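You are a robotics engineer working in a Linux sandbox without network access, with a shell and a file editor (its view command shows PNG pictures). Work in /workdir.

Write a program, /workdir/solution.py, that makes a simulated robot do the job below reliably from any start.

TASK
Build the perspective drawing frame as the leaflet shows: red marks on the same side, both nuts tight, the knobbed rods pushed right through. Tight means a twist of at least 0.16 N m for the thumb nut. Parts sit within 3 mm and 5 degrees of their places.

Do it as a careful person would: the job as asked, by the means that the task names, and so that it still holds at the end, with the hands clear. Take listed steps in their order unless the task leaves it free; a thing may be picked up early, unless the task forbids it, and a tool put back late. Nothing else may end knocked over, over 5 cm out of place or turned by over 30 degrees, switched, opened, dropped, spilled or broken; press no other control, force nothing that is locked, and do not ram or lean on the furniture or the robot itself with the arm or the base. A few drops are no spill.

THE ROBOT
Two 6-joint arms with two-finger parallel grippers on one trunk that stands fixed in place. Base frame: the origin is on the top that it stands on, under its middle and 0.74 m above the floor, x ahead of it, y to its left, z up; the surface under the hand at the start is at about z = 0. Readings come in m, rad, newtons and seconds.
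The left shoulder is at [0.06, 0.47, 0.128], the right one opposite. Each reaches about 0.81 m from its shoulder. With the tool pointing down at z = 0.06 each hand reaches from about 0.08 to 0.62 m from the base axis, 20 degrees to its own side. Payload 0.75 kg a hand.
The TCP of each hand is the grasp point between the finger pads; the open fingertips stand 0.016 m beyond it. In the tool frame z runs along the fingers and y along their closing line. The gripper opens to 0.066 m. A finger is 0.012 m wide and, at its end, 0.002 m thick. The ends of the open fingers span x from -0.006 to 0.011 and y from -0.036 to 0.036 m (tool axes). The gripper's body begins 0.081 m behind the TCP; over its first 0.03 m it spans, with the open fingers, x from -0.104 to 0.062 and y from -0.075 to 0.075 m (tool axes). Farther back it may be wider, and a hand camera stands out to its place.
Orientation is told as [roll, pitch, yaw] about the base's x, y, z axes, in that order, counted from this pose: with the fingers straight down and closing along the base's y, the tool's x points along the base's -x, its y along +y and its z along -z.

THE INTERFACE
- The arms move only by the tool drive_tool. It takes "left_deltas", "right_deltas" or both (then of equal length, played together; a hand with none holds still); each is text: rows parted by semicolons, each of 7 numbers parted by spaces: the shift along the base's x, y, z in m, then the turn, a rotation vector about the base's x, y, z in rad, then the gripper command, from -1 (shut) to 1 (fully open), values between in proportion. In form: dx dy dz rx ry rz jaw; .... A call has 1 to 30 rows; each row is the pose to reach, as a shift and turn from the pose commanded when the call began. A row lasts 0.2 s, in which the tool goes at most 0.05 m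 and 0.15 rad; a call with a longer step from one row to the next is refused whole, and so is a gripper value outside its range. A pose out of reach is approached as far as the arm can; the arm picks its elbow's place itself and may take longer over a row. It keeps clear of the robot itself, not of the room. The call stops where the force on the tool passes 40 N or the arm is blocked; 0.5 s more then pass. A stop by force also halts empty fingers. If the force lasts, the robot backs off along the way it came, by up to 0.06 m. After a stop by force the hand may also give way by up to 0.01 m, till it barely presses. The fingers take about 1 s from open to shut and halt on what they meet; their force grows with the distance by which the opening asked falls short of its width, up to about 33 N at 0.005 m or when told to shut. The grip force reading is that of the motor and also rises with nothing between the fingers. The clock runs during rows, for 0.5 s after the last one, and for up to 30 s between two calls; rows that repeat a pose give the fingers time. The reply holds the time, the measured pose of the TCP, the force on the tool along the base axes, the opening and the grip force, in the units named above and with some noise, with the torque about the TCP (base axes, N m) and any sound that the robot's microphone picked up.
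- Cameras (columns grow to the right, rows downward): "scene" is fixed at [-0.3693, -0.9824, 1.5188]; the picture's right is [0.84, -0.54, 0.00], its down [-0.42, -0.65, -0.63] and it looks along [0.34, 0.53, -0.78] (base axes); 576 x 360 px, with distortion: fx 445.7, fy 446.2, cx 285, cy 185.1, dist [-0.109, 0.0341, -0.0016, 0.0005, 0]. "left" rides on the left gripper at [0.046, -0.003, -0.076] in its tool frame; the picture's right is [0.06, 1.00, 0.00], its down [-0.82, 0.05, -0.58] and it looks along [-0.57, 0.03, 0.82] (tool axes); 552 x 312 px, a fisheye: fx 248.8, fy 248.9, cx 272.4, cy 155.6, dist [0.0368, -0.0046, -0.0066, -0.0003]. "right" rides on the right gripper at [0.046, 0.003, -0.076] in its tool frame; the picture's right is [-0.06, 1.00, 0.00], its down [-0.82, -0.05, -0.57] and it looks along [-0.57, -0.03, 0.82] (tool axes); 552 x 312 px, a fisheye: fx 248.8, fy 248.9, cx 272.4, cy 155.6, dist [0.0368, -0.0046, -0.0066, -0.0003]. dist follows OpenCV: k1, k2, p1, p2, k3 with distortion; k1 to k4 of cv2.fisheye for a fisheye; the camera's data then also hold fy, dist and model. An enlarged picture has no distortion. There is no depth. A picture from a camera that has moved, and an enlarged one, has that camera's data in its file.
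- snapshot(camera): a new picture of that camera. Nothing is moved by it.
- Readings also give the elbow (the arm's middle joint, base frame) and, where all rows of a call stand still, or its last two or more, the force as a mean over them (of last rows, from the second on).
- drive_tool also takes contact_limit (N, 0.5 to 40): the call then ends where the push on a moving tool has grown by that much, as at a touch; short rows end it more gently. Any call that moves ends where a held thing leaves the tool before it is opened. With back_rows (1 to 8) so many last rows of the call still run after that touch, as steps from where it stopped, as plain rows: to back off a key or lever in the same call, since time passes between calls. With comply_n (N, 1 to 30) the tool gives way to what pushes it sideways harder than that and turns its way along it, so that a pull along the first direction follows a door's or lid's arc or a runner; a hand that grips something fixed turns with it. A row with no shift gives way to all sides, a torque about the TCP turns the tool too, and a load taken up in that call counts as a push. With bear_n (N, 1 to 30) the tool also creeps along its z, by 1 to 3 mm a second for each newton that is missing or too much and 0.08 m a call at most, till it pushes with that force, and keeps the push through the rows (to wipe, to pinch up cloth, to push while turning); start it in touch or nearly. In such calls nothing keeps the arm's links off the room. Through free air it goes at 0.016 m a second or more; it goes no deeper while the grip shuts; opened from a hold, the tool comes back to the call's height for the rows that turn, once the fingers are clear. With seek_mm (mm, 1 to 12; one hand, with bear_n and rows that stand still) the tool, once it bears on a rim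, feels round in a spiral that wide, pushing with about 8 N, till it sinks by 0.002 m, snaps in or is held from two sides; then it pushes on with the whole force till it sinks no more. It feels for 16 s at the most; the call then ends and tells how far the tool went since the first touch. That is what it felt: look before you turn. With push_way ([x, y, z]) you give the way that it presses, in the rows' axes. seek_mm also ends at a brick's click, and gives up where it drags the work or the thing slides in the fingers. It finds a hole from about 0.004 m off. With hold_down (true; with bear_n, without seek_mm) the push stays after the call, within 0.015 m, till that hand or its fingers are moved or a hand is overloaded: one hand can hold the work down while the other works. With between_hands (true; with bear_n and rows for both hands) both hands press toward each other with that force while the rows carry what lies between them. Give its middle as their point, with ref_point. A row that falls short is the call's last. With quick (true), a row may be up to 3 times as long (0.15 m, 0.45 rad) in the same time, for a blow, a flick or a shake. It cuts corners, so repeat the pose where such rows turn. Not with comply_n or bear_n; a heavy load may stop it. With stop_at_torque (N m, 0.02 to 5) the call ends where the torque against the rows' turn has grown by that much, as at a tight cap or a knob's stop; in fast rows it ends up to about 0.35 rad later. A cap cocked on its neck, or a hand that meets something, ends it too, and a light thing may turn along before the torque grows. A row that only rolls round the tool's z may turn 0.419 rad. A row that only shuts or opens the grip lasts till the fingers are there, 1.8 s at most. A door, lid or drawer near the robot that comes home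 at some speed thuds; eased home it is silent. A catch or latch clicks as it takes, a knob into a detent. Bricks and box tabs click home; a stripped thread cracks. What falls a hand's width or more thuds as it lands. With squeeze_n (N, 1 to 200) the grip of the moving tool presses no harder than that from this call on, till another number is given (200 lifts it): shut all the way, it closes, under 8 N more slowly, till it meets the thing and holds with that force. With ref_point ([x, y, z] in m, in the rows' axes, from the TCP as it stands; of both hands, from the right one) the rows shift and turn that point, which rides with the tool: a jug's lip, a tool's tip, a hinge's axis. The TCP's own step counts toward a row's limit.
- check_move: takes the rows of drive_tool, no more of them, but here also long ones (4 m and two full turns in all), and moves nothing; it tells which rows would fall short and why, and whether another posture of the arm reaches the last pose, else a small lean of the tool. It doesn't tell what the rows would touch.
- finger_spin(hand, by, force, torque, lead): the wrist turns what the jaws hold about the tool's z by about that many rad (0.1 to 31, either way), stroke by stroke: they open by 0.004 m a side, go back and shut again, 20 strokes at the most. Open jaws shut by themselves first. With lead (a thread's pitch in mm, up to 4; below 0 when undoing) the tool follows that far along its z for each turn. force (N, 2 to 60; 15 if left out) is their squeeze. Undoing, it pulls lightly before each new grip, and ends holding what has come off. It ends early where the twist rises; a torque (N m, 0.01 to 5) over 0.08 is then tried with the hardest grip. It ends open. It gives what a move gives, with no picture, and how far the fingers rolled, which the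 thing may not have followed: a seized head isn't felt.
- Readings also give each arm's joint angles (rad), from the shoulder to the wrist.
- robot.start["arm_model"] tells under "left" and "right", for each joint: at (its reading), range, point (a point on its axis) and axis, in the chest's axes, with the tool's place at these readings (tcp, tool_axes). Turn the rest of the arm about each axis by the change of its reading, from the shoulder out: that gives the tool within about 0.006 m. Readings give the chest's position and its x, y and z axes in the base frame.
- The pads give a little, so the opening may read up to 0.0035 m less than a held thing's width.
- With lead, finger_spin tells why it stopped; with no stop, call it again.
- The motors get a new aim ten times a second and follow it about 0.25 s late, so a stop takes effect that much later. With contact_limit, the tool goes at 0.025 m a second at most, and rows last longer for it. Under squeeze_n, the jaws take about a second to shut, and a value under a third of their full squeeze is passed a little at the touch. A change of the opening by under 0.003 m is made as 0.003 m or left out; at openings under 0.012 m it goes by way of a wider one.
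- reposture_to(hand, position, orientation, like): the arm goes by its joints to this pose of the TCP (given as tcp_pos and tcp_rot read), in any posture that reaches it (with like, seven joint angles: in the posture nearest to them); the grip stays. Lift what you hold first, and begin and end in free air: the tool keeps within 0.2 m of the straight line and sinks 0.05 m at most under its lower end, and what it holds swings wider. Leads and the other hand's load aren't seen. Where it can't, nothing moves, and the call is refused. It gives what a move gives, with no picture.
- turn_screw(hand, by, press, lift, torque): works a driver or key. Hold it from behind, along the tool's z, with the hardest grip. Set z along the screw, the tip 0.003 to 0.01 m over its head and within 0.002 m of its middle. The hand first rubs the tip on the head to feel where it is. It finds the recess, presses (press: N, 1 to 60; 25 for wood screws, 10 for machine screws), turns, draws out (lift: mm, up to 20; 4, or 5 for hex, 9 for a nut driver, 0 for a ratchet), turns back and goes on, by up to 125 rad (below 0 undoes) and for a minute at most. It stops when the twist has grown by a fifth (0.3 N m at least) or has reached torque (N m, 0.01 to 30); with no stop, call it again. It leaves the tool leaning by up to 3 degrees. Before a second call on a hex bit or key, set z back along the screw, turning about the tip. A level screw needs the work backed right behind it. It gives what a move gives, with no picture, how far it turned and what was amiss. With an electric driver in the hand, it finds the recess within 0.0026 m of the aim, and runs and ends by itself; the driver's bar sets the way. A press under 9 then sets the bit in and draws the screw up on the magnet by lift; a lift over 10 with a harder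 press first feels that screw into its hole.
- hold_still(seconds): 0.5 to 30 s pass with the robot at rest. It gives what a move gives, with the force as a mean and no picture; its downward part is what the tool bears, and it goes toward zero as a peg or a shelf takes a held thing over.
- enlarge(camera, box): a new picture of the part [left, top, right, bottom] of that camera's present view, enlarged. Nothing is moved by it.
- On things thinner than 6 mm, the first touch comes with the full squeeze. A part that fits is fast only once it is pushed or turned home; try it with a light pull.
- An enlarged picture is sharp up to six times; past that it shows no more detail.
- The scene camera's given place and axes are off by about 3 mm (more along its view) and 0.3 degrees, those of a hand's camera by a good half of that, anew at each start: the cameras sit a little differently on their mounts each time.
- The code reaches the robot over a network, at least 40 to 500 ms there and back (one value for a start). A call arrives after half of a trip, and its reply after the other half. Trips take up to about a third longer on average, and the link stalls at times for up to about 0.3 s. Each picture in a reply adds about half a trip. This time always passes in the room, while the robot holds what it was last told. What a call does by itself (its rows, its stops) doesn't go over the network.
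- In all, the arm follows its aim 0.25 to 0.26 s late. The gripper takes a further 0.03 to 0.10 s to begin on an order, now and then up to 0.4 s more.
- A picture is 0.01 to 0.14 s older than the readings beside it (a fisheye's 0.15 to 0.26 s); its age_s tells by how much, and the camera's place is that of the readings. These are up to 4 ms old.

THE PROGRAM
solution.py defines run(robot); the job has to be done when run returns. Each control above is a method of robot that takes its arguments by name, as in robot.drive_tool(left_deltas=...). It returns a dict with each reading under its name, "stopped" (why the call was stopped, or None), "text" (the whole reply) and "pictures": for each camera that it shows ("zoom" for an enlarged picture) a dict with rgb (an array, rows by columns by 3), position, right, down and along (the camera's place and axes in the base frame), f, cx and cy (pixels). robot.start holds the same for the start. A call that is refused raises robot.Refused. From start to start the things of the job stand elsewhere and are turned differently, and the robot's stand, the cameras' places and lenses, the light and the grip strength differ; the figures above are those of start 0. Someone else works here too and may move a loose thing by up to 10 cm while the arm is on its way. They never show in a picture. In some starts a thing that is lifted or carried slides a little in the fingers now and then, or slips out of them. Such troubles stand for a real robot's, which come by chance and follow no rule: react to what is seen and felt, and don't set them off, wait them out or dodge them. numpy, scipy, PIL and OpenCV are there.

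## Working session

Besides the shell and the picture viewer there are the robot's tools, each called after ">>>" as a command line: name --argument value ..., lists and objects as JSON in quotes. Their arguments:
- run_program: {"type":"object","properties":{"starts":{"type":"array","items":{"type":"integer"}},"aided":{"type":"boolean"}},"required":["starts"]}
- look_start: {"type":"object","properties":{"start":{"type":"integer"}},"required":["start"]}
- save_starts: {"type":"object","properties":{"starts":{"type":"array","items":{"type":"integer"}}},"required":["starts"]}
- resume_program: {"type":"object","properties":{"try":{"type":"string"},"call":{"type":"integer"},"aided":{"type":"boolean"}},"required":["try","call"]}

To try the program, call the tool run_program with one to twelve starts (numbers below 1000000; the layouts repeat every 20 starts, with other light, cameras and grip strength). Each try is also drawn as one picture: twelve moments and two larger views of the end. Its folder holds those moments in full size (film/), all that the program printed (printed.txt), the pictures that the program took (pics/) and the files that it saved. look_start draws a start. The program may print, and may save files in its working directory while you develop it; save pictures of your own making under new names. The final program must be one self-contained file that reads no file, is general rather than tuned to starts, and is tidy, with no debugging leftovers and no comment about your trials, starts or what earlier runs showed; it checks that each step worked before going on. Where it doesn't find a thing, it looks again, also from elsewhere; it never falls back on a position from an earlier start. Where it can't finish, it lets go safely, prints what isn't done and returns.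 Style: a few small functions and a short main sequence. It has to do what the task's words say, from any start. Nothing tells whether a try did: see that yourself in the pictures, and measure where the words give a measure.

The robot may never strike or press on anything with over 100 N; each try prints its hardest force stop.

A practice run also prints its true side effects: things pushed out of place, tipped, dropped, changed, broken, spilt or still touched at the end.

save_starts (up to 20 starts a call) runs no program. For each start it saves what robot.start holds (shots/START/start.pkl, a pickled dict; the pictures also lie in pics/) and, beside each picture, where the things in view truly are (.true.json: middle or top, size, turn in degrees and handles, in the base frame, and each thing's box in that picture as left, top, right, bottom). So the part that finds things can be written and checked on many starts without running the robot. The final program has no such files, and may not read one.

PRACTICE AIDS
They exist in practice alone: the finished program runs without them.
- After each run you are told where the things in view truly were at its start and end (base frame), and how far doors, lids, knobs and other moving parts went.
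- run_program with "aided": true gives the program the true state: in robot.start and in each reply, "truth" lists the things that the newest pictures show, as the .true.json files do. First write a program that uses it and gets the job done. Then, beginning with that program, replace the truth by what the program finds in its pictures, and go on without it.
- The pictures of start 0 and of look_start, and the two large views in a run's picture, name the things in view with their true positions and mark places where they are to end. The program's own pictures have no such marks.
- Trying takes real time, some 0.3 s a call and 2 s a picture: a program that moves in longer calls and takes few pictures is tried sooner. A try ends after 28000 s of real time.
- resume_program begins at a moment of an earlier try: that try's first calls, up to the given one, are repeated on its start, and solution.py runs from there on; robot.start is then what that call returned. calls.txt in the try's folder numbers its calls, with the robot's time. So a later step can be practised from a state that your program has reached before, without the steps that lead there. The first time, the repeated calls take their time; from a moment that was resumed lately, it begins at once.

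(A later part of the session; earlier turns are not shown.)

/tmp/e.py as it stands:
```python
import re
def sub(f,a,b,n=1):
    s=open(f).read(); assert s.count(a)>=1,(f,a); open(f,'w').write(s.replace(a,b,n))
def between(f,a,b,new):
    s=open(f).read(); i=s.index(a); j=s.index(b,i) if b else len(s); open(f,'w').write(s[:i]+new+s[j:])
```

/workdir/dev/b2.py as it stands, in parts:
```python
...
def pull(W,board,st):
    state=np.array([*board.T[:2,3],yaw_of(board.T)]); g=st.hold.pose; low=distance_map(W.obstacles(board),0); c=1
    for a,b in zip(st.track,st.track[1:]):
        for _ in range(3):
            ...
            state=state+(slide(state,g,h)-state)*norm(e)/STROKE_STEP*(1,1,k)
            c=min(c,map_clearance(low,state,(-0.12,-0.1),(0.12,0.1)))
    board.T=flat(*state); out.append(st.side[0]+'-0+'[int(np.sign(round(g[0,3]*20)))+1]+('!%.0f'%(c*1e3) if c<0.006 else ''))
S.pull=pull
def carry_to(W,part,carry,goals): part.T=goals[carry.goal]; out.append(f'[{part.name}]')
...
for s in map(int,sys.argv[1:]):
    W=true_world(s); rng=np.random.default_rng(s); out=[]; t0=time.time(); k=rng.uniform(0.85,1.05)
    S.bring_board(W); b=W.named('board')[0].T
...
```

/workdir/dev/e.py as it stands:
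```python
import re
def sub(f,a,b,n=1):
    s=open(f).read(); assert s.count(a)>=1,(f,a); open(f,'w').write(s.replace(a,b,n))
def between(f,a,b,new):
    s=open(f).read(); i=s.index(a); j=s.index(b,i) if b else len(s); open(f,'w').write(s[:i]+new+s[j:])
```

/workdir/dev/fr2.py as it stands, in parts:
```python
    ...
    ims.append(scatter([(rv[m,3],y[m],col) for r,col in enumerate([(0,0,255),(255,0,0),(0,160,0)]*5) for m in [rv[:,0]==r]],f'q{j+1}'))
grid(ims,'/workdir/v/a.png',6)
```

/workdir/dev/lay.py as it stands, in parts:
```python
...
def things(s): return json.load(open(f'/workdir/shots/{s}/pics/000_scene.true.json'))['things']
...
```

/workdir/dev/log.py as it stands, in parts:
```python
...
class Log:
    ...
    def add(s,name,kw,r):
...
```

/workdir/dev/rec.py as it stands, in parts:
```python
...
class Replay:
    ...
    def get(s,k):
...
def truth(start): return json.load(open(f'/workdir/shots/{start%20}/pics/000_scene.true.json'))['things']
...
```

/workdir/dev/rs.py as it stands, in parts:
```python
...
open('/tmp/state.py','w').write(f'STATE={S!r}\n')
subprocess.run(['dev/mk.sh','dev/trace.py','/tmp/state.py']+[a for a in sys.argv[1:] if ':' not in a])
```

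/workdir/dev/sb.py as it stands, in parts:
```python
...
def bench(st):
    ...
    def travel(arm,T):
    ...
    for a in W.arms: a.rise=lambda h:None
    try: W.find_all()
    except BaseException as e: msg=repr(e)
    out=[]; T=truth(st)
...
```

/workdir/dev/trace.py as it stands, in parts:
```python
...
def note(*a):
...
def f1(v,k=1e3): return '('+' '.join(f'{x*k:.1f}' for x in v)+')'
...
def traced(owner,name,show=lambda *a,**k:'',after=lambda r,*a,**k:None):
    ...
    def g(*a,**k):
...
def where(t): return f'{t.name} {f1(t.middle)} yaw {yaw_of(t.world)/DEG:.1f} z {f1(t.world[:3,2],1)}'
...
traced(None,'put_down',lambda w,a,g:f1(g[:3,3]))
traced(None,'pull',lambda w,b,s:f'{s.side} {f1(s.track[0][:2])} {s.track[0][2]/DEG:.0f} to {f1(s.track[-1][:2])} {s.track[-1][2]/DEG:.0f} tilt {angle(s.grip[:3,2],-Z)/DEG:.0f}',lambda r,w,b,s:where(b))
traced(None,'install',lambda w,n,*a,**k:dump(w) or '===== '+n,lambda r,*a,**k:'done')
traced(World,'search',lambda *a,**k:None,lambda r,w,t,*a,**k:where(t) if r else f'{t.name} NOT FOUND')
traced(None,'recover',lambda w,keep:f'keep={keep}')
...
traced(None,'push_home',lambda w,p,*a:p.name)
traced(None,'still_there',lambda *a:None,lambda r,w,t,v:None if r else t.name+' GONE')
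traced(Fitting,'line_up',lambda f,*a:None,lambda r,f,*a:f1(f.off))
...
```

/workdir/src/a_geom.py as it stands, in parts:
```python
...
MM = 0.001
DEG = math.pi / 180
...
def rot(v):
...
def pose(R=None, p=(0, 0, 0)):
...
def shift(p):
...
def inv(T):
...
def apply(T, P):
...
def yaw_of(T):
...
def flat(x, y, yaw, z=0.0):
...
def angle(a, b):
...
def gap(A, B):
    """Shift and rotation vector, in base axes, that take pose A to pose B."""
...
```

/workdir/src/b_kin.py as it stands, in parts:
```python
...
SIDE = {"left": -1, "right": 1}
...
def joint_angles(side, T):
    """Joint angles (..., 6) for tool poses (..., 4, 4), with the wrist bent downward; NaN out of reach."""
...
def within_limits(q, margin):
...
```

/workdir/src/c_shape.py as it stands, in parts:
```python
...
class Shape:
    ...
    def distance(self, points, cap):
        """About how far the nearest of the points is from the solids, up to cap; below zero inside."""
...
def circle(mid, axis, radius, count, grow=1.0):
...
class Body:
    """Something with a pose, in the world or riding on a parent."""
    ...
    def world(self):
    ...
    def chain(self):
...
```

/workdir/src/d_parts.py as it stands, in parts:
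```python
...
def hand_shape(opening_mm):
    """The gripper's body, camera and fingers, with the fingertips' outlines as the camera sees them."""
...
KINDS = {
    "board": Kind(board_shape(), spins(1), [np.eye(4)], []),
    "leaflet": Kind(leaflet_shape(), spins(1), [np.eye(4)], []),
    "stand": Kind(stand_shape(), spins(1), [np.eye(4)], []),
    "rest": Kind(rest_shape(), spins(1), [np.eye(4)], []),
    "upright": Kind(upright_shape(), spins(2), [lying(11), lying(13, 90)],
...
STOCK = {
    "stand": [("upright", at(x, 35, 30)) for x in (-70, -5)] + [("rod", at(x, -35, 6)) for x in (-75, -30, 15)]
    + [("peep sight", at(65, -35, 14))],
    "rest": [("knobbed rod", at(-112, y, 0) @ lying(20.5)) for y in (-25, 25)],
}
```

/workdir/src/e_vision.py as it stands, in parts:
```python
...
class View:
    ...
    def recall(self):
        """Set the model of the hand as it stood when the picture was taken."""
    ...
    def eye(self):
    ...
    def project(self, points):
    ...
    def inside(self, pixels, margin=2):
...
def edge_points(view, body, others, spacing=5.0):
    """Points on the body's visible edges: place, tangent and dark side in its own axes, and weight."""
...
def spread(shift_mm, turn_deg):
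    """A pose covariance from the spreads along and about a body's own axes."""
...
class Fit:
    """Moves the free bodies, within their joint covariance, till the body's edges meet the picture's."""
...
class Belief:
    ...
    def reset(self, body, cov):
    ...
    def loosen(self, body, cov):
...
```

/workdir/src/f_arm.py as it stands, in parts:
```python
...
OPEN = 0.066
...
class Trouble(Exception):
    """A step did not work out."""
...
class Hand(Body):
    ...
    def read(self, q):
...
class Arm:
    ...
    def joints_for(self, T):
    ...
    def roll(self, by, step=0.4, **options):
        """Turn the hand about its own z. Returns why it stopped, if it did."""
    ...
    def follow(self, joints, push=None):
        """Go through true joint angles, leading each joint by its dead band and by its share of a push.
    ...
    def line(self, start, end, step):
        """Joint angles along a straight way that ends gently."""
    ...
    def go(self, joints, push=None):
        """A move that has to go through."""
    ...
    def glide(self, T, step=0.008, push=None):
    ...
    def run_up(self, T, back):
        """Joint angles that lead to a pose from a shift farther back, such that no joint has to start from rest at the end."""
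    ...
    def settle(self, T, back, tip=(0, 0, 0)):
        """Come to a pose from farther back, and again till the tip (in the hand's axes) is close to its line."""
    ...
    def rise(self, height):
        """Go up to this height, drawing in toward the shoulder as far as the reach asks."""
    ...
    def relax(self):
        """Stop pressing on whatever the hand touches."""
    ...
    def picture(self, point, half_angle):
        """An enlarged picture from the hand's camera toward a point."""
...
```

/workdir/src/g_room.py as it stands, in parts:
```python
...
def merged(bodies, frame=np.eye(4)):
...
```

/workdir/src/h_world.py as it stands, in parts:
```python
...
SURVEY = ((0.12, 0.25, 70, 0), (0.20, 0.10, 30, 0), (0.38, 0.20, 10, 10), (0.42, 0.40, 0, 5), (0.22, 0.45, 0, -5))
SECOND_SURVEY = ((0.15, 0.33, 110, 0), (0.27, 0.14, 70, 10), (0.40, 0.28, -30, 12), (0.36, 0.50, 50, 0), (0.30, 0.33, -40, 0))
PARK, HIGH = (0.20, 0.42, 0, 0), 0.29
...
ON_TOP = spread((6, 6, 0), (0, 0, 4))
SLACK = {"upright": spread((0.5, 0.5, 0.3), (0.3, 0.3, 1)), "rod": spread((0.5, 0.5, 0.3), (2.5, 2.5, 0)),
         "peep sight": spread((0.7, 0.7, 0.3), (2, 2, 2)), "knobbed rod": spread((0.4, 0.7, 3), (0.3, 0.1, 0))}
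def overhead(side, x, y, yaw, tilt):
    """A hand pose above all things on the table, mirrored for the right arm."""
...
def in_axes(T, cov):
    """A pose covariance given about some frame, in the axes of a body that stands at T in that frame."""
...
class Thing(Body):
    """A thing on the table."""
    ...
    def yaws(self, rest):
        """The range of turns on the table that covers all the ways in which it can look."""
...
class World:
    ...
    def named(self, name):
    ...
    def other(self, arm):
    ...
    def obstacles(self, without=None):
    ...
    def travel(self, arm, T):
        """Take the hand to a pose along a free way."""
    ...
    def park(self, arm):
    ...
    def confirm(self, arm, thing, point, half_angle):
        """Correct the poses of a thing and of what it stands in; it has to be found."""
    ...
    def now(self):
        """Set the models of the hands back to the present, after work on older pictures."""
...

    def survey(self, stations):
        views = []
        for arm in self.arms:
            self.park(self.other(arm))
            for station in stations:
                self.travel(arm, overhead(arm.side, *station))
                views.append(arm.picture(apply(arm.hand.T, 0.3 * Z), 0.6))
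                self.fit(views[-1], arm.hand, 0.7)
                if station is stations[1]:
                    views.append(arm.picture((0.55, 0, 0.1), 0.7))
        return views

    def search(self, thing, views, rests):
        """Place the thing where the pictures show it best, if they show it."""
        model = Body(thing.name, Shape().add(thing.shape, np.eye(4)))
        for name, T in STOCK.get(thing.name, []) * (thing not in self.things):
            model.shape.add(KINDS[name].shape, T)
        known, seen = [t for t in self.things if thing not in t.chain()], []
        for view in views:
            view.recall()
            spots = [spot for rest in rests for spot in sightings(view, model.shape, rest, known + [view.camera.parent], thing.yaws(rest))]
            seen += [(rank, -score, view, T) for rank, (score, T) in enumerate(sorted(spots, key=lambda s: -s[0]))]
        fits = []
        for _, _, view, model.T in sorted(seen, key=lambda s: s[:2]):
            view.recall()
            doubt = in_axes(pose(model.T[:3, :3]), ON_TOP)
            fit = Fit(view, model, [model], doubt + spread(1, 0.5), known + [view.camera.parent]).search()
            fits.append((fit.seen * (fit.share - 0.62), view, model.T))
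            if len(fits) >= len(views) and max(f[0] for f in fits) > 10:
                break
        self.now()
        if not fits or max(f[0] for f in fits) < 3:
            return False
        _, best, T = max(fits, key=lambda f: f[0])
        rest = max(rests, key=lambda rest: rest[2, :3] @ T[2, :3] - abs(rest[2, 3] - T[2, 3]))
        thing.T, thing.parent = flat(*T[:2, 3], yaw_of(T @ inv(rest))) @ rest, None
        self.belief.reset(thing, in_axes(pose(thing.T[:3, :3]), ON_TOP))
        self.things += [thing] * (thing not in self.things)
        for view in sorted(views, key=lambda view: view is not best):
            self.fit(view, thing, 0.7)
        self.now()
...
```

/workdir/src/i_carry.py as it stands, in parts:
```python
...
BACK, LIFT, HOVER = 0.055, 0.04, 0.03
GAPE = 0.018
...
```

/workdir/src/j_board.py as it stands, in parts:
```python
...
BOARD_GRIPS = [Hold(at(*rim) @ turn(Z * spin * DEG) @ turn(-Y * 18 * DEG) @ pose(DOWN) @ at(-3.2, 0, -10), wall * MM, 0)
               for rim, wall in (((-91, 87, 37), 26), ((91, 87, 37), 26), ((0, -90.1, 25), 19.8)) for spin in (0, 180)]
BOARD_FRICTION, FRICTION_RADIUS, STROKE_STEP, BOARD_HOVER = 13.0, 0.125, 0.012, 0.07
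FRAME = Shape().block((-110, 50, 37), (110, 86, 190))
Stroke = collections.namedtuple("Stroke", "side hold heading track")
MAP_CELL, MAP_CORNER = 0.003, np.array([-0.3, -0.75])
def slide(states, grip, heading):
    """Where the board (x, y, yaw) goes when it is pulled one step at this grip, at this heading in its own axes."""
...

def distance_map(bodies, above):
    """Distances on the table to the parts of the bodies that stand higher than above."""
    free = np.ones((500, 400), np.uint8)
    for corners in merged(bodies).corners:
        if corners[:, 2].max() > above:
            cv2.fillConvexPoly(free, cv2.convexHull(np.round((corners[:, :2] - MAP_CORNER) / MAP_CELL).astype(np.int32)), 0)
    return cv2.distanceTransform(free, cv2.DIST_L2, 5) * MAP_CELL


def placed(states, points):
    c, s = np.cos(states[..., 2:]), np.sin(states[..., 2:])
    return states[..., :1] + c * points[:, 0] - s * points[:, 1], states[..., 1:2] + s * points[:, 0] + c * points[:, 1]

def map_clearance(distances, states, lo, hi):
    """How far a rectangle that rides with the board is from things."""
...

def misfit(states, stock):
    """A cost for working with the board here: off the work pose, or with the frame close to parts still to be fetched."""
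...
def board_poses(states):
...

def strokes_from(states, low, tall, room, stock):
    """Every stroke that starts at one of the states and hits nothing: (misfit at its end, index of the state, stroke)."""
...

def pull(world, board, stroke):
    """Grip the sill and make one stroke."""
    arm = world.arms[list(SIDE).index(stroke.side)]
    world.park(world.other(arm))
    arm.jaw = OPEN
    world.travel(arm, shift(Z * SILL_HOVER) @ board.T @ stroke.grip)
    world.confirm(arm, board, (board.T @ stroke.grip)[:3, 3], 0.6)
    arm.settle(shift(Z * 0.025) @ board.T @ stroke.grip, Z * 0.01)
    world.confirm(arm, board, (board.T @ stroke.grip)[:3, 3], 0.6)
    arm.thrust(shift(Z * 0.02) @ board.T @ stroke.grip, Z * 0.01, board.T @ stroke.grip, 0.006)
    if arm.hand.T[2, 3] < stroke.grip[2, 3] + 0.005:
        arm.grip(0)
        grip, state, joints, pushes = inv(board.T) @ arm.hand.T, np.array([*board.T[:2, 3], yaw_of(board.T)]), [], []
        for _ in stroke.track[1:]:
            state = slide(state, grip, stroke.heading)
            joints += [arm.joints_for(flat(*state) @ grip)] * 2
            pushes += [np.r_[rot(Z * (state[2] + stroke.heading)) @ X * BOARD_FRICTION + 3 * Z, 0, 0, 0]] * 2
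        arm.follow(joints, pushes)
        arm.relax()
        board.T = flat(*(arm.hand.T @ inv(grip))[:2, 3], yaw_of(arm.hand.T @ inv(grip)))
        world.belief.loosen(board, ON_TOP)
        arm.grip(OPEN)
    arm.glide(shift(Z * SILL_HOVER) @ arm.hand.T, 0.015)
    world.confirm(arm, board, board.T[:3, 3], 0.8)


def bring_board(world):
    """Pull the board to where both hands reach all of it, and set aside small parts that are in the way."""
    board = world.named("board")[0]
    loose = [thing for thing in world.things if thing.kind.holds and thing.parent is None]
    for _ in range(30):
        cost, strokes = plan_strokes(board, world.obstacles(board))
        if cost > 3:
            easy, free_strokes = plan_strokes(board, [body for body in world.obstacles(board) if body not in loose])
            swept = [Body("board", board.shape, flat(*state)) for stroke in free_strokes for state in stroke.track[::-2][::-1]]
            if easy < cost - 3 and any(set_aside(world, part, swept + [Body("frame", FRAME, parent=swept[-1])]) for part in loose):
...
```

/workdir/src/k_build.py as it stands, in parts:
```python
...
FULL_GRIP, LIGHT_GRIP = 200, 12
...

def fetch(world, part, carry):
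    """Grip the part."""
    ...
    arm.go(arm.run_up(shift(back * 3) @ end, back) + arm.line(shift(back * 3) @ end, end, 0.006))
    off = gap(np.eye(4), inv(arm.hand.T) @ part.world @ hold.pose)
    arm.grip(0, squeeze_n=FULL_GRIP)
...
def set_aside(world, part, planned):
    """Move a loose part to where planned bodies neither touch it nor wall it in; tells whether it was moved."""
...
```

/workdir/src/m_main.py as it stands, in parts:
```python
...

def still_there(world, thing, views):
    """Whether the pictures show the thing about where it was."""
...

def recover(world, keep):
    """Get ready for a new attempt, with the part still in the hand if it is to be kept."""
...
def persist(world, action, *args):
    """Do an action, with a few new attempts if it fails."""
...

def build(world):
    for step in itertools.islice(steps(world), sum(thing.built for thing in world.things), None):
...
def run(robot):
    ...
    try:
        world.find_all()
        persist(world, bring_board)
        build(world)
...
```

```bash
cd /workdir; python3 - <<'E'
exec(open('/workdir/dev/e.py').read())
f='src/j_board.py'
between(f,"def distance_map","def placed",'''def distance_map(bodies, above):
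    """Distances on the table to the parts of the bodies that stand higher than above; below zero inside them."""
    free = np.ones((500, 400), np.uint8)
    for corners in merged(bodies).corners:
        if corners[:, 2].max() > above:
            cells = np.round((corners[:, :2] - MAP_CORNER) / MAP_CELL).astype(np.int32)
            cv2.fillConvexPoly(free, cv2.convexHull(cells), 0)
    return (cv2.distanceTransform(free, cv2.DIST_L2, 5) - cv2.distanceTransform(1 - free, cv2.DIST_L2, 5)) * MAP_CELL


''')
between(f,"def map_clearance","def misfit",'''def map_clearance(distances, states, shape):
    """How far the box round a shape that rides with the board is from things."""
    lo, hi = shape[:, :2].min(0), shape[:, :2].max(0)
    corners = np.array([lo, (hi[0], lo[1]), hi, (lo[0], hi[1])])
    rim = np.linspace(corners, np.roll(corners, 1, 0), 12, endpoint=False).reshape(-1, 2)
    column, row = ((v - corner) / MAP_CELL + 0.5 for v, corner in zip(placed(states, rim), MAP_CORNER))
    return distances[np.clip(row, 0, 499).astype(int), np.clip(column, 0, 399).astype(int)].min(-1)


''')
between(f,"def strokes_from","def pull(",'''def free_strokes(states, side, hold, low, tall):
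    """The tracks (step, state, heading) of strokes from these states, and at which of their steps they may end."""
    track = [np.repeat(states[:, None], len(HEADINGS), 1)]
    for _ in range(STROKE_STEPS):
        track.append(slide(track[-1], hold.pose, HEADINGS))
    track, steps = np.array(track), np.arange(STROKE_STEPS + 1)[:, None, None]
    room = map_clearance(low, track, KINDS["board"].shape.skin)
    good = room >= np.minimum(0.012 + 0.001 * steps, room[0] + 0.0005 * steps)
    good &= map_clearance(tall, track, apply(hold.pose, np.vstack(hand_shape(66).corners[:3]))) > 0.008
    q = joint_angles(side, board_poses(track) @ hold.pose)
    good = np.logical_and.accumulate(good & within_limits(q, 0.15) & (np.abs(q - q[0]).max(-1) < 2))
    good[good] = within_limits(joint_angles(side, shift(Z * BOARD_HOVER) @ board_poses(track[good]) @ hold.pose), 0.1)
    return track, good & good[0] & (steps > 0)


def strokes_from(states, low, tall, stock):
    """The strokes that start at one of the states and hit nothing, best first: misfit at the end, index of the state, stroke."""
    groups, ranks = [], []
    for side, hold in itertools.product(SIDE, BOARD_GRIPS):
        reached = np.flatnonzero(within_limits(joint_angles(side, board_poses(states) @ hold.pose), 0.15))
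        if len(reached):
            track, good = free_strokes(states[reached], side, hold, low, tall)
            ranks.append(np.c_[misfit(track[good], stock), np.full(good.sum(), len(groups)), np.argwhere(good)])
            groups.append((side, hold, reached, track))
    ranks = np.vstack(ranks + [np.zeros((0, 5))])
    for rank in ranks[np.argsort(ranks[:, 0])]:
        group, steps, state, heading = rank[1:].astype(int)
        side, hold, reached, track = groups[group]
        yield rank[0], reached[state], Stroke(side, hold, HEADINGS[heading], track[:steps + 1, state, heading].copy())


def plan_strokes(board, bodies):
    """The cost and the strokes of a good way to pull the board to the work pose, past the bodies."""
    low, tall = distance_map(bodies, 0), distance_map(bodies, 0.1)
    stock = np.array([body.world[:3, 3] for body in bodies if body.parent])
    first = np.array([*board.T[:2, 3], yaw_of(board.T)])
    best, beam, met = (misfit(first, stock) - 0.5, []), [(first, [])], set()
    for count in range(1, 12):
        if best[0] < 0.5 * count or not beam:
            break
        before, beam = beam, []
        for value, index, stroke in strokes_from(np.array([state for state, _ in before]), low, tall, stock):
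            cell = tuple(np.round(stroke.track[-1] / (0.014, 0.014, 0.1)))
            if cell not in met:
                met.add(cell)
                beam.append((stroke.track[-1], before[index][1] + [stroke]))
                best = min(best, (value + 0.5 * count, beam[-1][1]), key=lambda plan: plan[0])
            if len(beam) == 250:
                break
    return best


''')
sub(f,"BOARD_FRICTION, FRICTION_RADIUS, STROKE_STEP, BOARD_HOVER = 13.0, 0.125, 0.012, 0.07","""BOARD_FRICTION, FRICTION_RADIUS, BOARD_HOVER = 13.0, 0.125, 0.07
STROKE_STEP, STROKE_STEPS, HEADINGS = 0.016, 9, np.arange(16) * math.pi / 8""")
sub(f,"easy, free_strokes =","easy, unhindered =")
sub(f,"for stroke in free_strokes for","for stroke in unhindered for")
f='dev/b2.py'
sub(f,"(-0.12,-0.1),(0.12,0.1))","board.shape.skin)")
sub(f,"0.85,1.05","0.93,1.05")
sub(f,"'!%.0f'%(c*1e3) if c<0.006 else ''))","'!%.0f'%(c*1e3) if c<0.006 else '')); V and print(out[-1],state*(1e3,1e3,57.3),st.track[-1]*(1e3,1e3,57.3),time.time()-t0,flush=True)")
sub(f,"S.pull=pull","S.pull=pull; V=os.environ.get('V')")
E
cd dev; export OMP_NUM_THREADS=1; (timeout 400 python3 b2.py 8 2 4 6 10 12 14 16 18 0 > /tmp/a1 2>&1 & timeout 400 python3 b2.py 1 3 5 7 9 11 13 15 17 19 > /tmp/a2 2>&1; wait); cat /tmp/a1 /tmp/a2
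```

```text
8 l- r0 r+ l0 l+ r+ B(190,8,-79) 104s
2 r+ r+ r- l- B(205,1,-96) 2s
4 l-!-8 r0!-7 l+!-3 l- l-!3 l- l-!3 l- l-!-3 l-!4 l-!3 l- l- l- l- l- B(213,34,-87) 2s
6 r0 l0!-15 l0!-13 l0!-9 B(225,-1,-85) 10s
10 l0!-7 l-!-7 l0 l+!-16 r+!-11 r+ l+ r+ l+!3 r+ r+ r+ B(233,30,-88) 4s
12 r0 r+!-8 l-!-4 l- r+ B(217,-17,-97) 15s
14 r+ r0 B(225,22,-86) 1s
16 [post] l0 l0 l- l- l+!-3 l0!3 l0 l- r+ l+!-11 B(219,41,-77) 70s
18 l0 r- r+ l0!-3 r+ l- B(206,32,-82) 7s
0 r0!-17 r-!-17 l0!-7 l0 l0 r-!-21 r+!-9 r+ r- l- r+!4 l- B(218,-42,-99) 183s
1 [rail] l0 B(220,28,-92) 3s
3 l0 l0 l-!-18 r+!-15 B(218,16,-84) 9s
5 r0 B(223,5,-91) 1s
7 l0 l0 l+ l+ l- l0 l0!3 B(228,32,-87) 3s
9 l0 B(219,33,-97) 0s
11 l0 B(222,-8,-91) 1s
13 r+!-19 l0!-15 r+!-10 r-!-3 r- l- r+!3 l+ r+!-10 l+!3 r+!-6 l+ r+!-6 l+!4 r+!-3 l+ r+ l+ r+!-4 l+ r+!-11 l+!-3 r+!-10 l+!-3 r+!-6 l+ r+!-3 l+ r+!-8 l+!3 B(209,14,-106) 6s
15 [nut] B(205,30,-90) 21s
17 r0 [post] r0 l-!-19 l-!-33 r0!-33 r+!-15 r-!-12 r-!3 l+ B(202,21,-77) 71s
19 r+ r+ l0 l0 r+ r+!-3 l+!-6 l- l- r+ r+ l+ l+ r+ l+ r+ l+ r+ r+ r+ r+ l+ l+ l+ l+ r+ l+ r+ l+ r+ B(196,-11,-101) 31s
```

```bash
cd /workdir/dev; V=1 python3 b2.py 4 6 13 2>&1 | head -60
```

```text
l-!-8 [286.52 116.57 -57.64] [254.14 116.71 -44.03] 0.3907489776611328
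r0!-7 [205.87 125.38 -71.85] [206.9  109.88 -67.77] 0.557985782623291
l+!-3 [ 232.56    5.55 -102.93] [263.8   30.1  -90.57] 0.831981897354126
l- [203.46  53.43 -77.11] [223.58  36.21 -89.41] 0.8714280128479004
l-!3 [ 236.73    8.35 -103.77] [218.77  25.4  -90.62] 0.910517692565918
l- [196.02  52.12 -75.16] [216.8  33.3 -89. ] 0.9503688812255859
l-!3 [ 241.45   13.23 -103.85] [221.34  32.66 -89.94] 0.9882607460021973
l- [195.59  46.69 -76.74] [213.64  28.94 -90.08] 1.0283143520355225
l-!-3 [ 239.91    6.58 -105.39] [220.36  26.54 -91.51] 1.0672643184661865
l-!4 [200.42  51.5  -76.76] [220.69  32.08 -90.62] 1.106755018234253
l-!3 [ 233.96    6.62 -103.42] [215.9   23.55 -90.28] 1.1453430652618408
l- [192.99  50.14 -74.82] [213.88  31.45 -88.66] 1.1838290691375732
l- [ 238.66   11.53 -103.5 ] [218.42  30.84 -89.6 ] 1.2211854457855225
l- [197.75  55.11 -74.9 ] [218.61  36.38 -88.74] 1.2606916427612305
l- [ 232.75   11.34 -101.59] [214.12  27.68 -88.42] 1.298640251159668
l- [212.91  33.8  -87.19] [223.1  24.1 -94.2] 1.3393969535827637
4 l-!-8 r0!-7 l+!-3 l- l-!3 l- l-!3 l- l-!-3 l-!4 l-!3 l- l- l- l- l- B(213,34,-87) 2s
r0 [363.48 -45.47 -81.58] [362.02 -38.97 -83.72] 4.493494510650635
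l0!-15 [ 346.74   60.68 -115.18] [ 337.99   29.75 -106.  ] 7.826979875564575
l0!-13 [ 306.34   79.68 -115.19] [ 303.3    81.1  -115.19] 8.135209560394287
l0!-9 [225.35  -0.77 -84.94] [224.6   30.49 -92.75] 8.173924207687378
6 r0 l0!-15 l0!-13 l0!-9 B(225,-1,-85) 9s
r+!-19 [337.19  -7.96 202.94] [317.87  10.71 187.33] 2.137754201889038
l0!-15 [ 175.97 -108.97  -96.18] [ 207.26  -61.53 -113.12] 3.090487241744995
r+!-10 [166.96 -39.23 -73.45] [152.37 -49.57 -85.49] 3.162796974182129
r-!-3 [255.88 -20.93 -99.19] [234.9    2.59 -88.34] 3.334554672241211
r- [180.92  18.93 -58.81] [211.39  -3.54 -78.54] 3.496274948120117
l- [ 259.95  -22.87 -101.09] [224.22  -1.16 -80.97] 3.6192312240600586
r+!3 [256.94  47.4  -78.36] [241.52  38.33 -90.4 ] 3.730478525161743
l+ [ 209.82   15.72 -105.22] [228.55  32.77 -92.13] 3.7676444053649902
r+!-10 [244.91  59.43 -78.78] [226.25  43.12 -91.7 ] 3.8043606281280518
l+!3 [ 202.31   17.5  -107.13] [223.9   35.39 -93.55] 3.840628147125244
r+!-6 [249.26  54.55 -78.7 ] [228.38  35.94 -92.36] 3.8775224685668945
l+ [ 206.71   12.56 -107.05] [228.27  30.48 -93.47] 3.9148340225219727
r+!-6 [243.18  55.12 -80.61] [224.01  39.42 -93.53] 3.9520108699798584
l+!4 [ 199.25   14.58 -108.97] [221.4   31.77 -95.38] 3.9897425174713135
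r+!-3 [247.36  50.11 -80.54] [225.9   32.17 -94.19] 4.026461124420166
l+ [ 203.49    9.51 -108.89] [225.62  26.72 -95.3 ] 4.063126802444458
r+ [251.56  45.1  -80.46] [230.12  27.13 -94.11] 4.099992990493774
l+ [ 203.31   15.17 -107.31] [222.65  31.52 -94.22] 4.136336326599121
r+!-4 [250.38  52.07 -78.88] [229.45  33.52 -92.54] 4.172827243804932
l+ [ 202.98   20.82 -105.74] [221.85  37.7  -92.65] 4.208841562271118
r+!-11 [249.02  59.   -77.31] [228.6   39.88 -90.97] 4.24474024772644
l+!-3 [ 207.5    15.99 -105.66] [228.62  34.42 -92.08] 4.279972791671753
r+!-10 [242.92  59.42 -79.22] [224.14  43.26 -92.14] 4.3158018589019775
l+!-3 [ 199.99   17.83 -107.57] [221.72  35.54 -93.99] 4.351756572723389
r+!-6 [247.23  54.51 -79.14] [226.21  36.06 -92.8 ] 4.387928247451782
l+ [ 204.36   12.86 -107.5 ] [226.06  30.6  -93.91] 4.424003601074219
r+!-3 [251.54  49.61 -79.06] [230.55  31.13 -92.72] 4.460947036743164
l+ [ 204.04   18.51 -105.92] [222.97  35.33 -92.83] 4.498231887817383
r+!-8 [250.2   56.54 -77.49] [229.72  37.49 -91.15] 4.534486532211304
l+!3 [ 208.55   13.67 -105.84] [229.73  32.03 -92.26] 4.5701377391815186
13 r+!-19 l0!-15 r+!-10 r-!-3 r- l- r+!3 l+ r+!-10 l+!3 r+!-6 l+ r+!-6 l+!4 r+!-3 l+ r+ l+ r+!-4 l+ r+!-11 l+!-3 r+!-10 l+!-3 r+!-6 l+ r+!-3 l+ r+!-8 l+!3 B(209,14,-106) 5s
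```

```bash
cd /workdir; python3 - <<'E'
exec(open('/workdir/dev/e.py').read())
f='dev/b2.py'
between(f,"            e=flat","            c=min","""            e=flat(*state)[:2,:2].T@((flat(*b)@g)[:2,3]-(flat(*a)@g)[:2,3])/3*0.95; r=np.array([-g[1,3],g[0,3]])/(FRICTION_RADIUS*k)
            v=np.linalg.solve(np.eye(2)+np.outer(r,r),e); state=state+np.r_[flat(*state)[:2,:2]@v,r@v/(FRICTION_RADIUS*k)]
""")
sub(f,"0.93,1.05","0.9,1.1")
E
cd dev; export OMP_NUM_THREADS=1; (timeout 500 python3 b2.py 8 2 4 6 10 12 14 16 18 0 > /tmp/a1 2>&1 & timeout 500 python3 b2.py 1 3 5 7 9 11 13 15 17 19 > /tmp/a2 2>&1; wait); cat /tmp/a1 /tmp/a2
```

```text
8 l- r0 r0 r+ r- B(192,-14,-77) 84s
2 r+ l0 B(222,12,-94) 1s
4 l- l+ B(218,25,-81) 1s
6 r0 l- l- l- r0 l+ r+ B(206,67,-84) 23s
10 l0 l+ r0 r+ B(221,19,-83) 3s
12 r0 l- r0 l0 B(230,-13,-98) 11s
14 r+ r0 B(223,27,-89) 1s
16 [post] l0 l0 l0 l- l0 l+ l0 l- r+ [nut] B(201,30,-98) 40s
18 l0 r- l0 r+ l- B(221,30,-95) 7s
0 r0 r+ r- l0 l0 B(225,-38,-100) 83s
1 [rail] l0 B(218,28,-92) 3s
3 l0 r- r+ l0 l0 l- r+ l- l+ B(217,22,-89) 27s
5 r0 B(220,5,-91) 1s
7 l0 l- B(222,38,-90) 2s
9 l0 B(217,33,-97) 0s
11 l0 B(222,8,-94) 1s
13 r+ l0 r- r+ l0 B(226,25,-95) 5s
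15 [nut] B(205,30,-90) 22s
17 r0 r- r0 r0 r+ [post] B(212,-33,-70) 69s
19 r+ l0 r- r+ l- B(211,18,-89) 25s
```

```bash
cd /workdir; python3 - <<'E'
exec(open('/workdir/dev/e.py').read())
f='src/j_board.py'
sub(f,"BOARD_FRICTION, FRICTION_RADIUS, BOARD_HOVER = 13.0, 0.125, 0.07","BOARD_FRICTION, FRICTION_RADIUS, MORTISE_GAPE = 13.0, 0.125, 0.007")
sub(f,"shift(Z * BOARD_HOVER) @ board_poses(track[good]) @ hold.pose)","board_poses(track[good]) @ hold.pose @ shift(-Z * BACK))")
between(f,"def pull(",None,'''def pull(world, board, stroke):
    """Grip the board's rim with one finger in a mortise, and make one stroke."""
    arm, hold = world.arms[list(SIDE).index(stroke.side)], stroke.hold
    reach_for(world, arm, board, hold, MORTISE_GAPE)
    if arm.hand.T[2, 3] < hold.pose[2, 3] + 0.004:
        arm.grip(0, squeeze_n=FULL_GRIP)
        grip, state, joints, pushes = inv(board.T) @ arm.hand.T, np.array([*board.T[:2, 3], yaw_of(board.T)]), [], []
        for _ in stroke.track[1:]:
            state = slide(state, grip, stroke.heading)
            joints += [arm.joints_for(flat(*state) @ grip)] * 2
            pushes += [np.r_[rot(Z * (state[2] + stroke.heading)) @ X * BOARD_FRICTION - 2 * Z, 0, 0, 0]] * 2
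        arm.follow(joints, pushes)
        arm.relax()
        board.T = flat(*(arm.hand.T @ inv(grip))[:2, 3], yaw_of(arm.hand.T @ inv(grip)))
        world.belief.loosen(board, ON_TOP)
        arm.grip(hold.width + MORTISE_GAPE)
    arm.glide(arm.hand.T @ shift(-Z * BACK))
    world.confirm(arm, board, apply(board.T, hold.pose[:3, 3] / 2), 0.7)


def move_board(world):
    """Make a stroke toward the work pose, or set aside a small part that is in the way; tells whether there was a need."""
    board = world.named("board")[0]
    loose = [thing for thing in world.things if thing.kind.holds and thing.parent is None]
    cost, strokes = plan_strokes(board, world.obstacles(board))
    if cost > 3:
        easy, unhindered = plan_strokes(board, [body for body in world.obstacles(board) if body not in loose])
        swept = [Body("board", board.shape, flat(*state)) for stroke in unhindered for state in stroke.track[1:]]
        if easy < cost - 3 and any(set_aside(world, part, swept + [Body("frame", FRAME, parent=swept[-1])]) for part in loose):
            return True
    if strokes:
        pull(world, board, strokes[0])
    return bool(strokes) or any(set_aside(world, part, [Body("frame", FRAME, parent=board)]) for part in loose)
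''')
f='src/k_build.py'
between(f,"def fetch(","    off = gap(",'''def reach_for(world, arm, thing, hold, gape):
    """Bring the open fingers round the thing, looking at it on the way."""
    world.park(world.other(arm))
    arm.jaw = min(hold.width + gape, OPEN)
    world.travel(arm, thing.world @ hold.pose @ shift(-Z * BACK))
    world.confirm(arm, thing, (thing.world @ hold.pose)[:3, 3], 0.55)
    back = -(thing.world @ hold.pose)[:3, 2] * 0.01
    arm.settle(shift(back * 3.5) @ thing.world @ hold.pose, back)
    world.confirm(arm, thing, (thing.world @ hold.pose)[:3, 3], 0.35 if thing.kind.holds else 0.55)
    end = thing.world @ hold.pose
    arm.go(arm.run_up(shift(back * 3) @ end, back) + arm.line(shift(back * 3) @ end, end, 0.006))


def fetch(world, part, carry):
    """Grip the part."""
    arm, hold, world.in_work = carry.arm, carry.hold, part
    reach_for(world, arm, part, hold, GAPE)
''')
f='src/m_main.py'
sub(f,"def build(world):",'''def bring_board(world):
    """Pull the board to where both hands reach all of it."""
    for _ in range(24):
        if not persist(world, move_board):
            break


def build(world):''')
sub(f,"persist(world, bring_board)","bring_board(world)")
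f='dev/trace.py'
sub(f,"tilt {angle(s.grip[:3,2],-Z)/DEG:.0f}'","at {f1(s.hold.pose[:3,3])} heading {s.heading/DEG:.0f} cpu {time.process_time()-ST[\"t0\"]:.0f}'")
sub(f,"lambda r,w,b,s:where(b))","lambda r,w,b,s:f'{f1(b.T[:2,3])} {yaw_of(b.T)/DEG:.0f}')")
E
sed -n 95,150p src/h_world.py | head -5
```

```text
        self.belief.loosen(chain[0], in_axes(pose(chain[0].T[:3, :3]), spread((1, 1, 0), (0, 0, 0.4))))
        if not self.look(arm, point, half_angle, chain)[-1]:
            raise Trouble(f"the {thing.name} is not where it was")

    def now(self):
```

```bash
cd /workdir; python3 - <<'E'
exec(open('/workdir/dev/e.py').read())
f='src/h_world.py'
between(f,"    def survey(",None,'''    def survey(self, stations):
        """Pictures of the whole table from both hands."""
        views = []
        for arm in self.arms:
            self.park(self.other(arm))
            for station in stations:
                self.travel(arm, overhead(arm.side, *station))
                views.append(arm.picture(apply(arm.hand.T, 0.3 * Z), 0.6))
                self.fit(views[-1], arm.hand, 0.7)
                if station is stations[1]:
                    views += [arm.picture((0.55, 0, 0.1), 0.7), arm.picture((0.5, 0, 0), 0.4)]
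        return views

    def take_in(self, thing, views):
        """Correct the pose of a thing from all the pictures."""
        for view in views:
            self.fit(view, thing, 0.7)
        self.now()


class Search:
    """Looks for a thing, with all that it carries, in a set of pictures."""

    def __init__(self, world, thing, views, load=()):
        self.world, self.thing, self.views = world, thing, views
        self.known = [other for other in world.things if thing not in other.chain()]
        family = [thing, *load] + [other for other in world.things if thing in other.chain()[1:]]
        self.shape = merged(family, inv(thing.world))

    def support(self, view, T):
        """How well a picture bears out that the thing stands about there, and the pose that fits it best."""
        view.recall()
        model, doubt = Body("model", self.shape, T), in_axes(pose(T[:3, :3]), ON_TOP) + spread(1, 0.5)
        fit = Fit(view, model, [model], doubt, self.known + [view.camera.parent]).search()
        self.world.now()
        return fit.seen * (fit.share - 0.65), model.T

    def sightings(self, rests):
        """Views and poses worth a closer fit: first the best of each picture, then the second best, and so on."""
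        seen = []
        for view in self.views:
            view.recall()
            covers = self.known + [view.camera.parent]
            spots = [spot for rest in rests for spot in sightings(view, self.shape, rest, covers, self.thing.yaws(rest))]
            seen += [(rank, -score, view, T) for rank, (score, T) in enumerate(sorted(spots, key=lambda s: -s[0]))]
        return [(view, T) for _, _, view, T in sorted(seen, key=lambda s: s[:2])]

    def same(self, A, B):
        return any(np.abs(apply(A @ twin, self.shape.skin) - apply(B, self.shape.skin)).max() < 0.012 for twin in self.thing.kind.twins)

    def stays(self):
        """Whether the pictures show the thing about where it was."""
        if sum(self.support(view, self.thing.world)[0] - 0.5 for view in self.views) < 0:
            return False
        self.world.belief.loosen(self.thing, in_axes(pose(self.thing.world[:3, :3]), spread((3, 3, 0), (0, 0, 1))))
        self.world.take_in(self.thing, self.views)
        return True

    def finds(self, rests):
        """Place the thing where the pictures agree best that it rests, if they do so anywhere."""
        found, taken = [], merged(self.known + [self.world.trunk])
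        for count, (view, T) in enumerate(self.sightings(rests)):
            if taken.distance(apply(T, [self.thing.shape.skin.mean(0)]), 0.01) > 0 and not any(self.same(T, f[2]) for f in found):
                score, T = self.support(view, T)
                if score > 2:
                    found.append((score + sum(max(self.support(v, T)[0], -5) for v in self.views if v is not view), view, T))
            if count >= len(self.views) and any(f[0] > 10 for f in found):
                break
        note('   found', self.thing.name, [(round(f[0]), f1(f[2][:3, 3])) for f in found])
        score, best, T = max(found, key=lambda f: f[0], default=(0, None, None))
        if score < 4:
            return False
        rest = max(rests, key=lambda rest: rest[2, :3] @ T[2, :3] - abs(rest[2, 3] - T[2, 3]))
        self.thing.T, self.thing.parent = flat(*T[:2, 3], yaw_of(T @ inv(rest))) @ rest, None
        self.world.belief.reset(self.thing, in_axes(pose(self.thing.T[:3, :3]), ON_TOP))
        self.world.take_in(self.thing, sorted(self.views, key=lambda view: view is not best))
        return True


def find_all(world):
    """Look over the table till every thing of the job is found."""
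    missing, views = ["board", "stand", "rest", "rail", "leaflet", "nut", "nut", "post"], []
    for arm in world.arms:
        arm.rise(HIGH)
    for stations in (SURVEY, SECOND_SURVEY):
        views += world.survey(stations)
        for name in list(missing):
            thing = Thing(name)
            load = [Thing(kind, T, thing) for kind, T in STOCK.get(name, [])]
            if Search(world, thing, views, load).finds(thing.kind.rests):
                missing.remove(name)
                world.things += [thing, *load]
                for part in load:
                    world.belief.reset(part, SLACK[part.name])
        if set(missing) <= {"leaflet"}:
            return
    raise Trouble("not found: " + ", ".join(missing))
''')
f='src/m_main.py'
between(f,"def still_there","def recover",'''def find_again(world, thing, views):
    """Whether the pictures show the thing: where it was, or resting elsewhere on the table or the board's slab."""
    search, heights = Search(world, thing, views), (0, 25 * MM) if thing.kind.holds else (0,)
    return search.stays() or not thing.built and search.finds([shift(Z * h) @ rest for rest in thing.kind.rests for h in heights])


def look_again(world):
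    """Look the table over anew, and search for what is no longer where it was."""
    doubted, views = [thing for thing in world.things if thing.parent is None or thing is world.in_work], []
    for stations in (SURVEY, SECOND_SURVEY):
        views += world.survey(stations)
        doubted = [thing for thing in doubted if not find_again(world, thing, views)]
        if all(thing.built or thing.name == "leaflet" for thing in doubted):
            return
    raise Trouble("lost: " + ", ".join(thing.name for thing in doubted))


''')
sub(f,"world.find_all()","find_all(world)")
f='dev/trace.py'
sub(f,"traced(World,'search',lambda *a,**k:None,lambda r,w,t,*a,**k:where(t) if r else f'{t.name} NOT FOUND')","traced(Search,'finds',lambda *a,**k:None,lambda r,s,*a,**k:where(s.thing) if r else f'{s.thing.name} NOT FOUND')")
sub(f,"traced(None,'still_there',lambda *a:None,lambda r,w,t,v:None if r else t.name+' GONE')","traced(Search,'stays',lambda *a:None,lambda r,s:None if r else s.thing.name+' GONE')")
f='dev/sb.py'
sub(f,"    try: W.find_all()","""    def survey(stations):
        views=[]
        for arm in W.arms:
            for station in stations:
                travel(arm,None); views.append(arm.picture(apply(arm.hand.T,0.3*Z),0.6)); W.fit(views[-1],arm.hand,0.7)
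                while R.k+1<len(R.log) and R.log[R.k+1][0]=='enlarge': views.append(arm.picture(Z,0.6))
        return views
    W.survey=survey; S.f1=lambda v:(v[:2]*1e3).round().astype(int).tolist(); S.note=lambda *a:os.environ.get('V') and a[1] in('nut','post') and print(*a)
    try: S.find_all(W)""")
E
cd dev; export OMP_NUM_THREADS=1 V=1; (python3 sb.py 222 228 229 235 237 > /tmp/a1 2>&1 & python3 sb.py 238 239 236 234 220 > /tmp/a2 2>&1; wait); cat /tmp/a1 /tmp/a2
```

```text
   found nut [(19, [466, -190]), (17, [503, -282])]
   found nut [(16, [501, -280])]
   found post [(23, [505, 29])]
222 calls 26 cpu 26 boa 2/0 | sta 1/-0 | res 4/0 | rai 3/0 | lea 4/-0 | nut 4 | nut 6 | pos 5/-2 z-1 
   found nut [(16, [479, -241])]
   found nut [(20, [607, -369])]
   found post [(45, [185, 148])]
228 calls 26 cpu 27 boa 4/-0 | sta 3/0 | res 3/0 | rai 4/-0 | lea 7/0 | nut 3 | nut 2 | pos 6/0 z-0 
   found nut [(10, [426, -167]), (20, [514, -152])]
   found nut [(7, [423, -165]), (19, [514, -154])]
   found post [(43, [155, 288])]
229 calls 26 cpu 28 boa 7/-1 | sta 12/-1!! | res 6/-0 | rai 5/-0 | lea 12/-1 | nut 5 | nut 4 | pos 10/-1 z-1!! 
   found nut [(45, [343, -222]), (28, [340, 9])]
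   found nut [(27, [340, 8])]
   found post [(41, [337, 406])]
235 calls 27 cpu 29 boa 3/0 | sta 5/0 | res 1/0 | rai 2/0 | lea 5/0 | nut 2 | nut 4 | pos 7/1 z-0 
   found nut [(7, [505, -465]), (10, [579, -398]), (-20, [258, 111])]
   found nut [(9, [505, -464]), (-20, [259, 110])]
   found post [(43, [238, 138])]
237 calls 27 cpu 30 boa 2/-1 | sta 3/0 | res 5/-0 | rai 5/0 | lea 3/0 | nut 4 | nut 4 | pos 2/0 z-0 
   found nut [(25, [459, -229])]
   found nut [(20, [513, -256])]
   found post [(3, [556, -89])]
   found post [(-22, [502, -16]), (-15, [477, -616]), (4, [556, -89])]
238 calls 50 cpu 58 boa 5/1 | sta 8/1 | res 3/0 | rai 2/1 | lea 8/1 | nut 5 | nut 6 | pos 97/-88 z-23!! 
   found nut [(26, [534, -316]), (21, [499, -146])]
   found nut [(21, [498, -145])]
   found post [(41, [354, 405])]
239 calls 26 cpu 30 boa 8/1 | sta 8/1 | res 15/1!! | rai 12/1!! | lea 17/1 | nut 16!! | nut 12!! | pos 9/-61 z-0 
   found nut [(37, [336, -59]), (15, [499, -206])]
   found nut [(17, [497, -204])]
   found post [(44, [210, 219])]
236 calls 26 cpu 28 boa 11/-1!! | sta 18/-1!! | res 6/-1 | rai 4/-1 | lea 14/-1 | nut 9!! | nut 9!! | pos 14/-1 z-1!! 
   found nut [(24, [477, 42]), (13, [522, -173]), (-15, [472, 372])]
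   found nut [(14, [523, -171]), (-14, [472, 373])]
   found post [(52, [435, 379])]
234 calls 27 cpu 31 boa 6/-1 | sta 11/-1!! | res 5/-0 | rai 3/-1 | lea 13/-1 | nut 9 | nut 6 | pos 14/-0 z-0!! 
   found nut [(20, [443, -141]), (13, [470, -285])]
   found nut [(15, [469, -284])]
   found post [(42, [221, 318]), (-2, [771, 377])]
220 calls 26 cpu 30 boa 3/-0 | sta 5/-1 | res 7/-1 | rai 3/-1 | lea 8/-1 | nut 6 | nut 6 | pos 6/-1 z-1 
```

```bash
cd /workdir/dev; cat > sb2.py <<'E'
from sb import *
st,name=int(sys.argv[1]),sys.argv[2]
f0=S.Search.finds
def finds(self,rests):
    if self.thing.name==name and len(self.views)>=int(sys.argv[3]):
        t=[t for t in truth(st) if name in t['name']][int(sys.argv[4]) if len(sys.argv)>4 else 0]; T=flat(*t['centre'][:2],t['yaw']*DEG)@rests[0]; crops=[]
        for k,v in enumerate(self.views):
            sc,P=self.support(v,T); v.recall(); px=v.project(P[:3,3])
            if v.inside(px,-10):
                print(k,px,round(sc,1),(P[:3,3]-T[:3,3])*1e3)
                b=Body('b',self.shape,P); tb=edge_points(v,b,self.known+[v.camera.parent]); im=cv2.resize(cv2.getRectSubPix(np.ascontiguousarray(v.rgb[...,::-1]),(86,86),tuple(map(float,px))),None,fx=3,fy=3)
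                for p in v.project(apply(P,tb[:,:3])): cv2.circle(im,tuple(((p-px+43)*3).round().astype(int).tolist()),1,(0,255,0),-1)
                crops.append(im)
        while len(crops)%4: crops.append(crops[0]*0)
        cv2.imwrite('/workdir/v/a.png',np.vstack([np.hstack(crops[i:i+4]) for i in range(0,len(crops),4)])); sys.exit()
    return f0(self,rests)
S.Search.finds=finds
bench(st)
E
python3 sb2.py 238 post 20
```

```text
2 [193.17 183.41] 9.9 [-4.81  4.49 -0.21]
3 [ 69.41 399.49] 7.1 [-2.86  4.02 -0.16]
7 [236.26 545.3 ] 2.7 [-3.7   4.99 -0.06]
8 [325.41 172.72] 5.1 [-6.41  4.23 -0.17]
9 [422.85 385.65] 3.4 [-5.6   4.59 -0.02]
13 [384.88 479.55] 10.9 [-2.48  4.68 -0.16]
14 [312.18 275.13] 1.2 [-0.29  0.88 -0.02]
19 [137.09 435.64] -0.0 [0. 0. 0.]
20 [224.81 257.95] -0.0 [0. 0. 0.]
238 calls 50 cpu 46 boa 5/1 | sta 8/1 | res 3/0 | rai 2/1 | lea 8/1 | nut 5 | nut 6 SystemExit()
```

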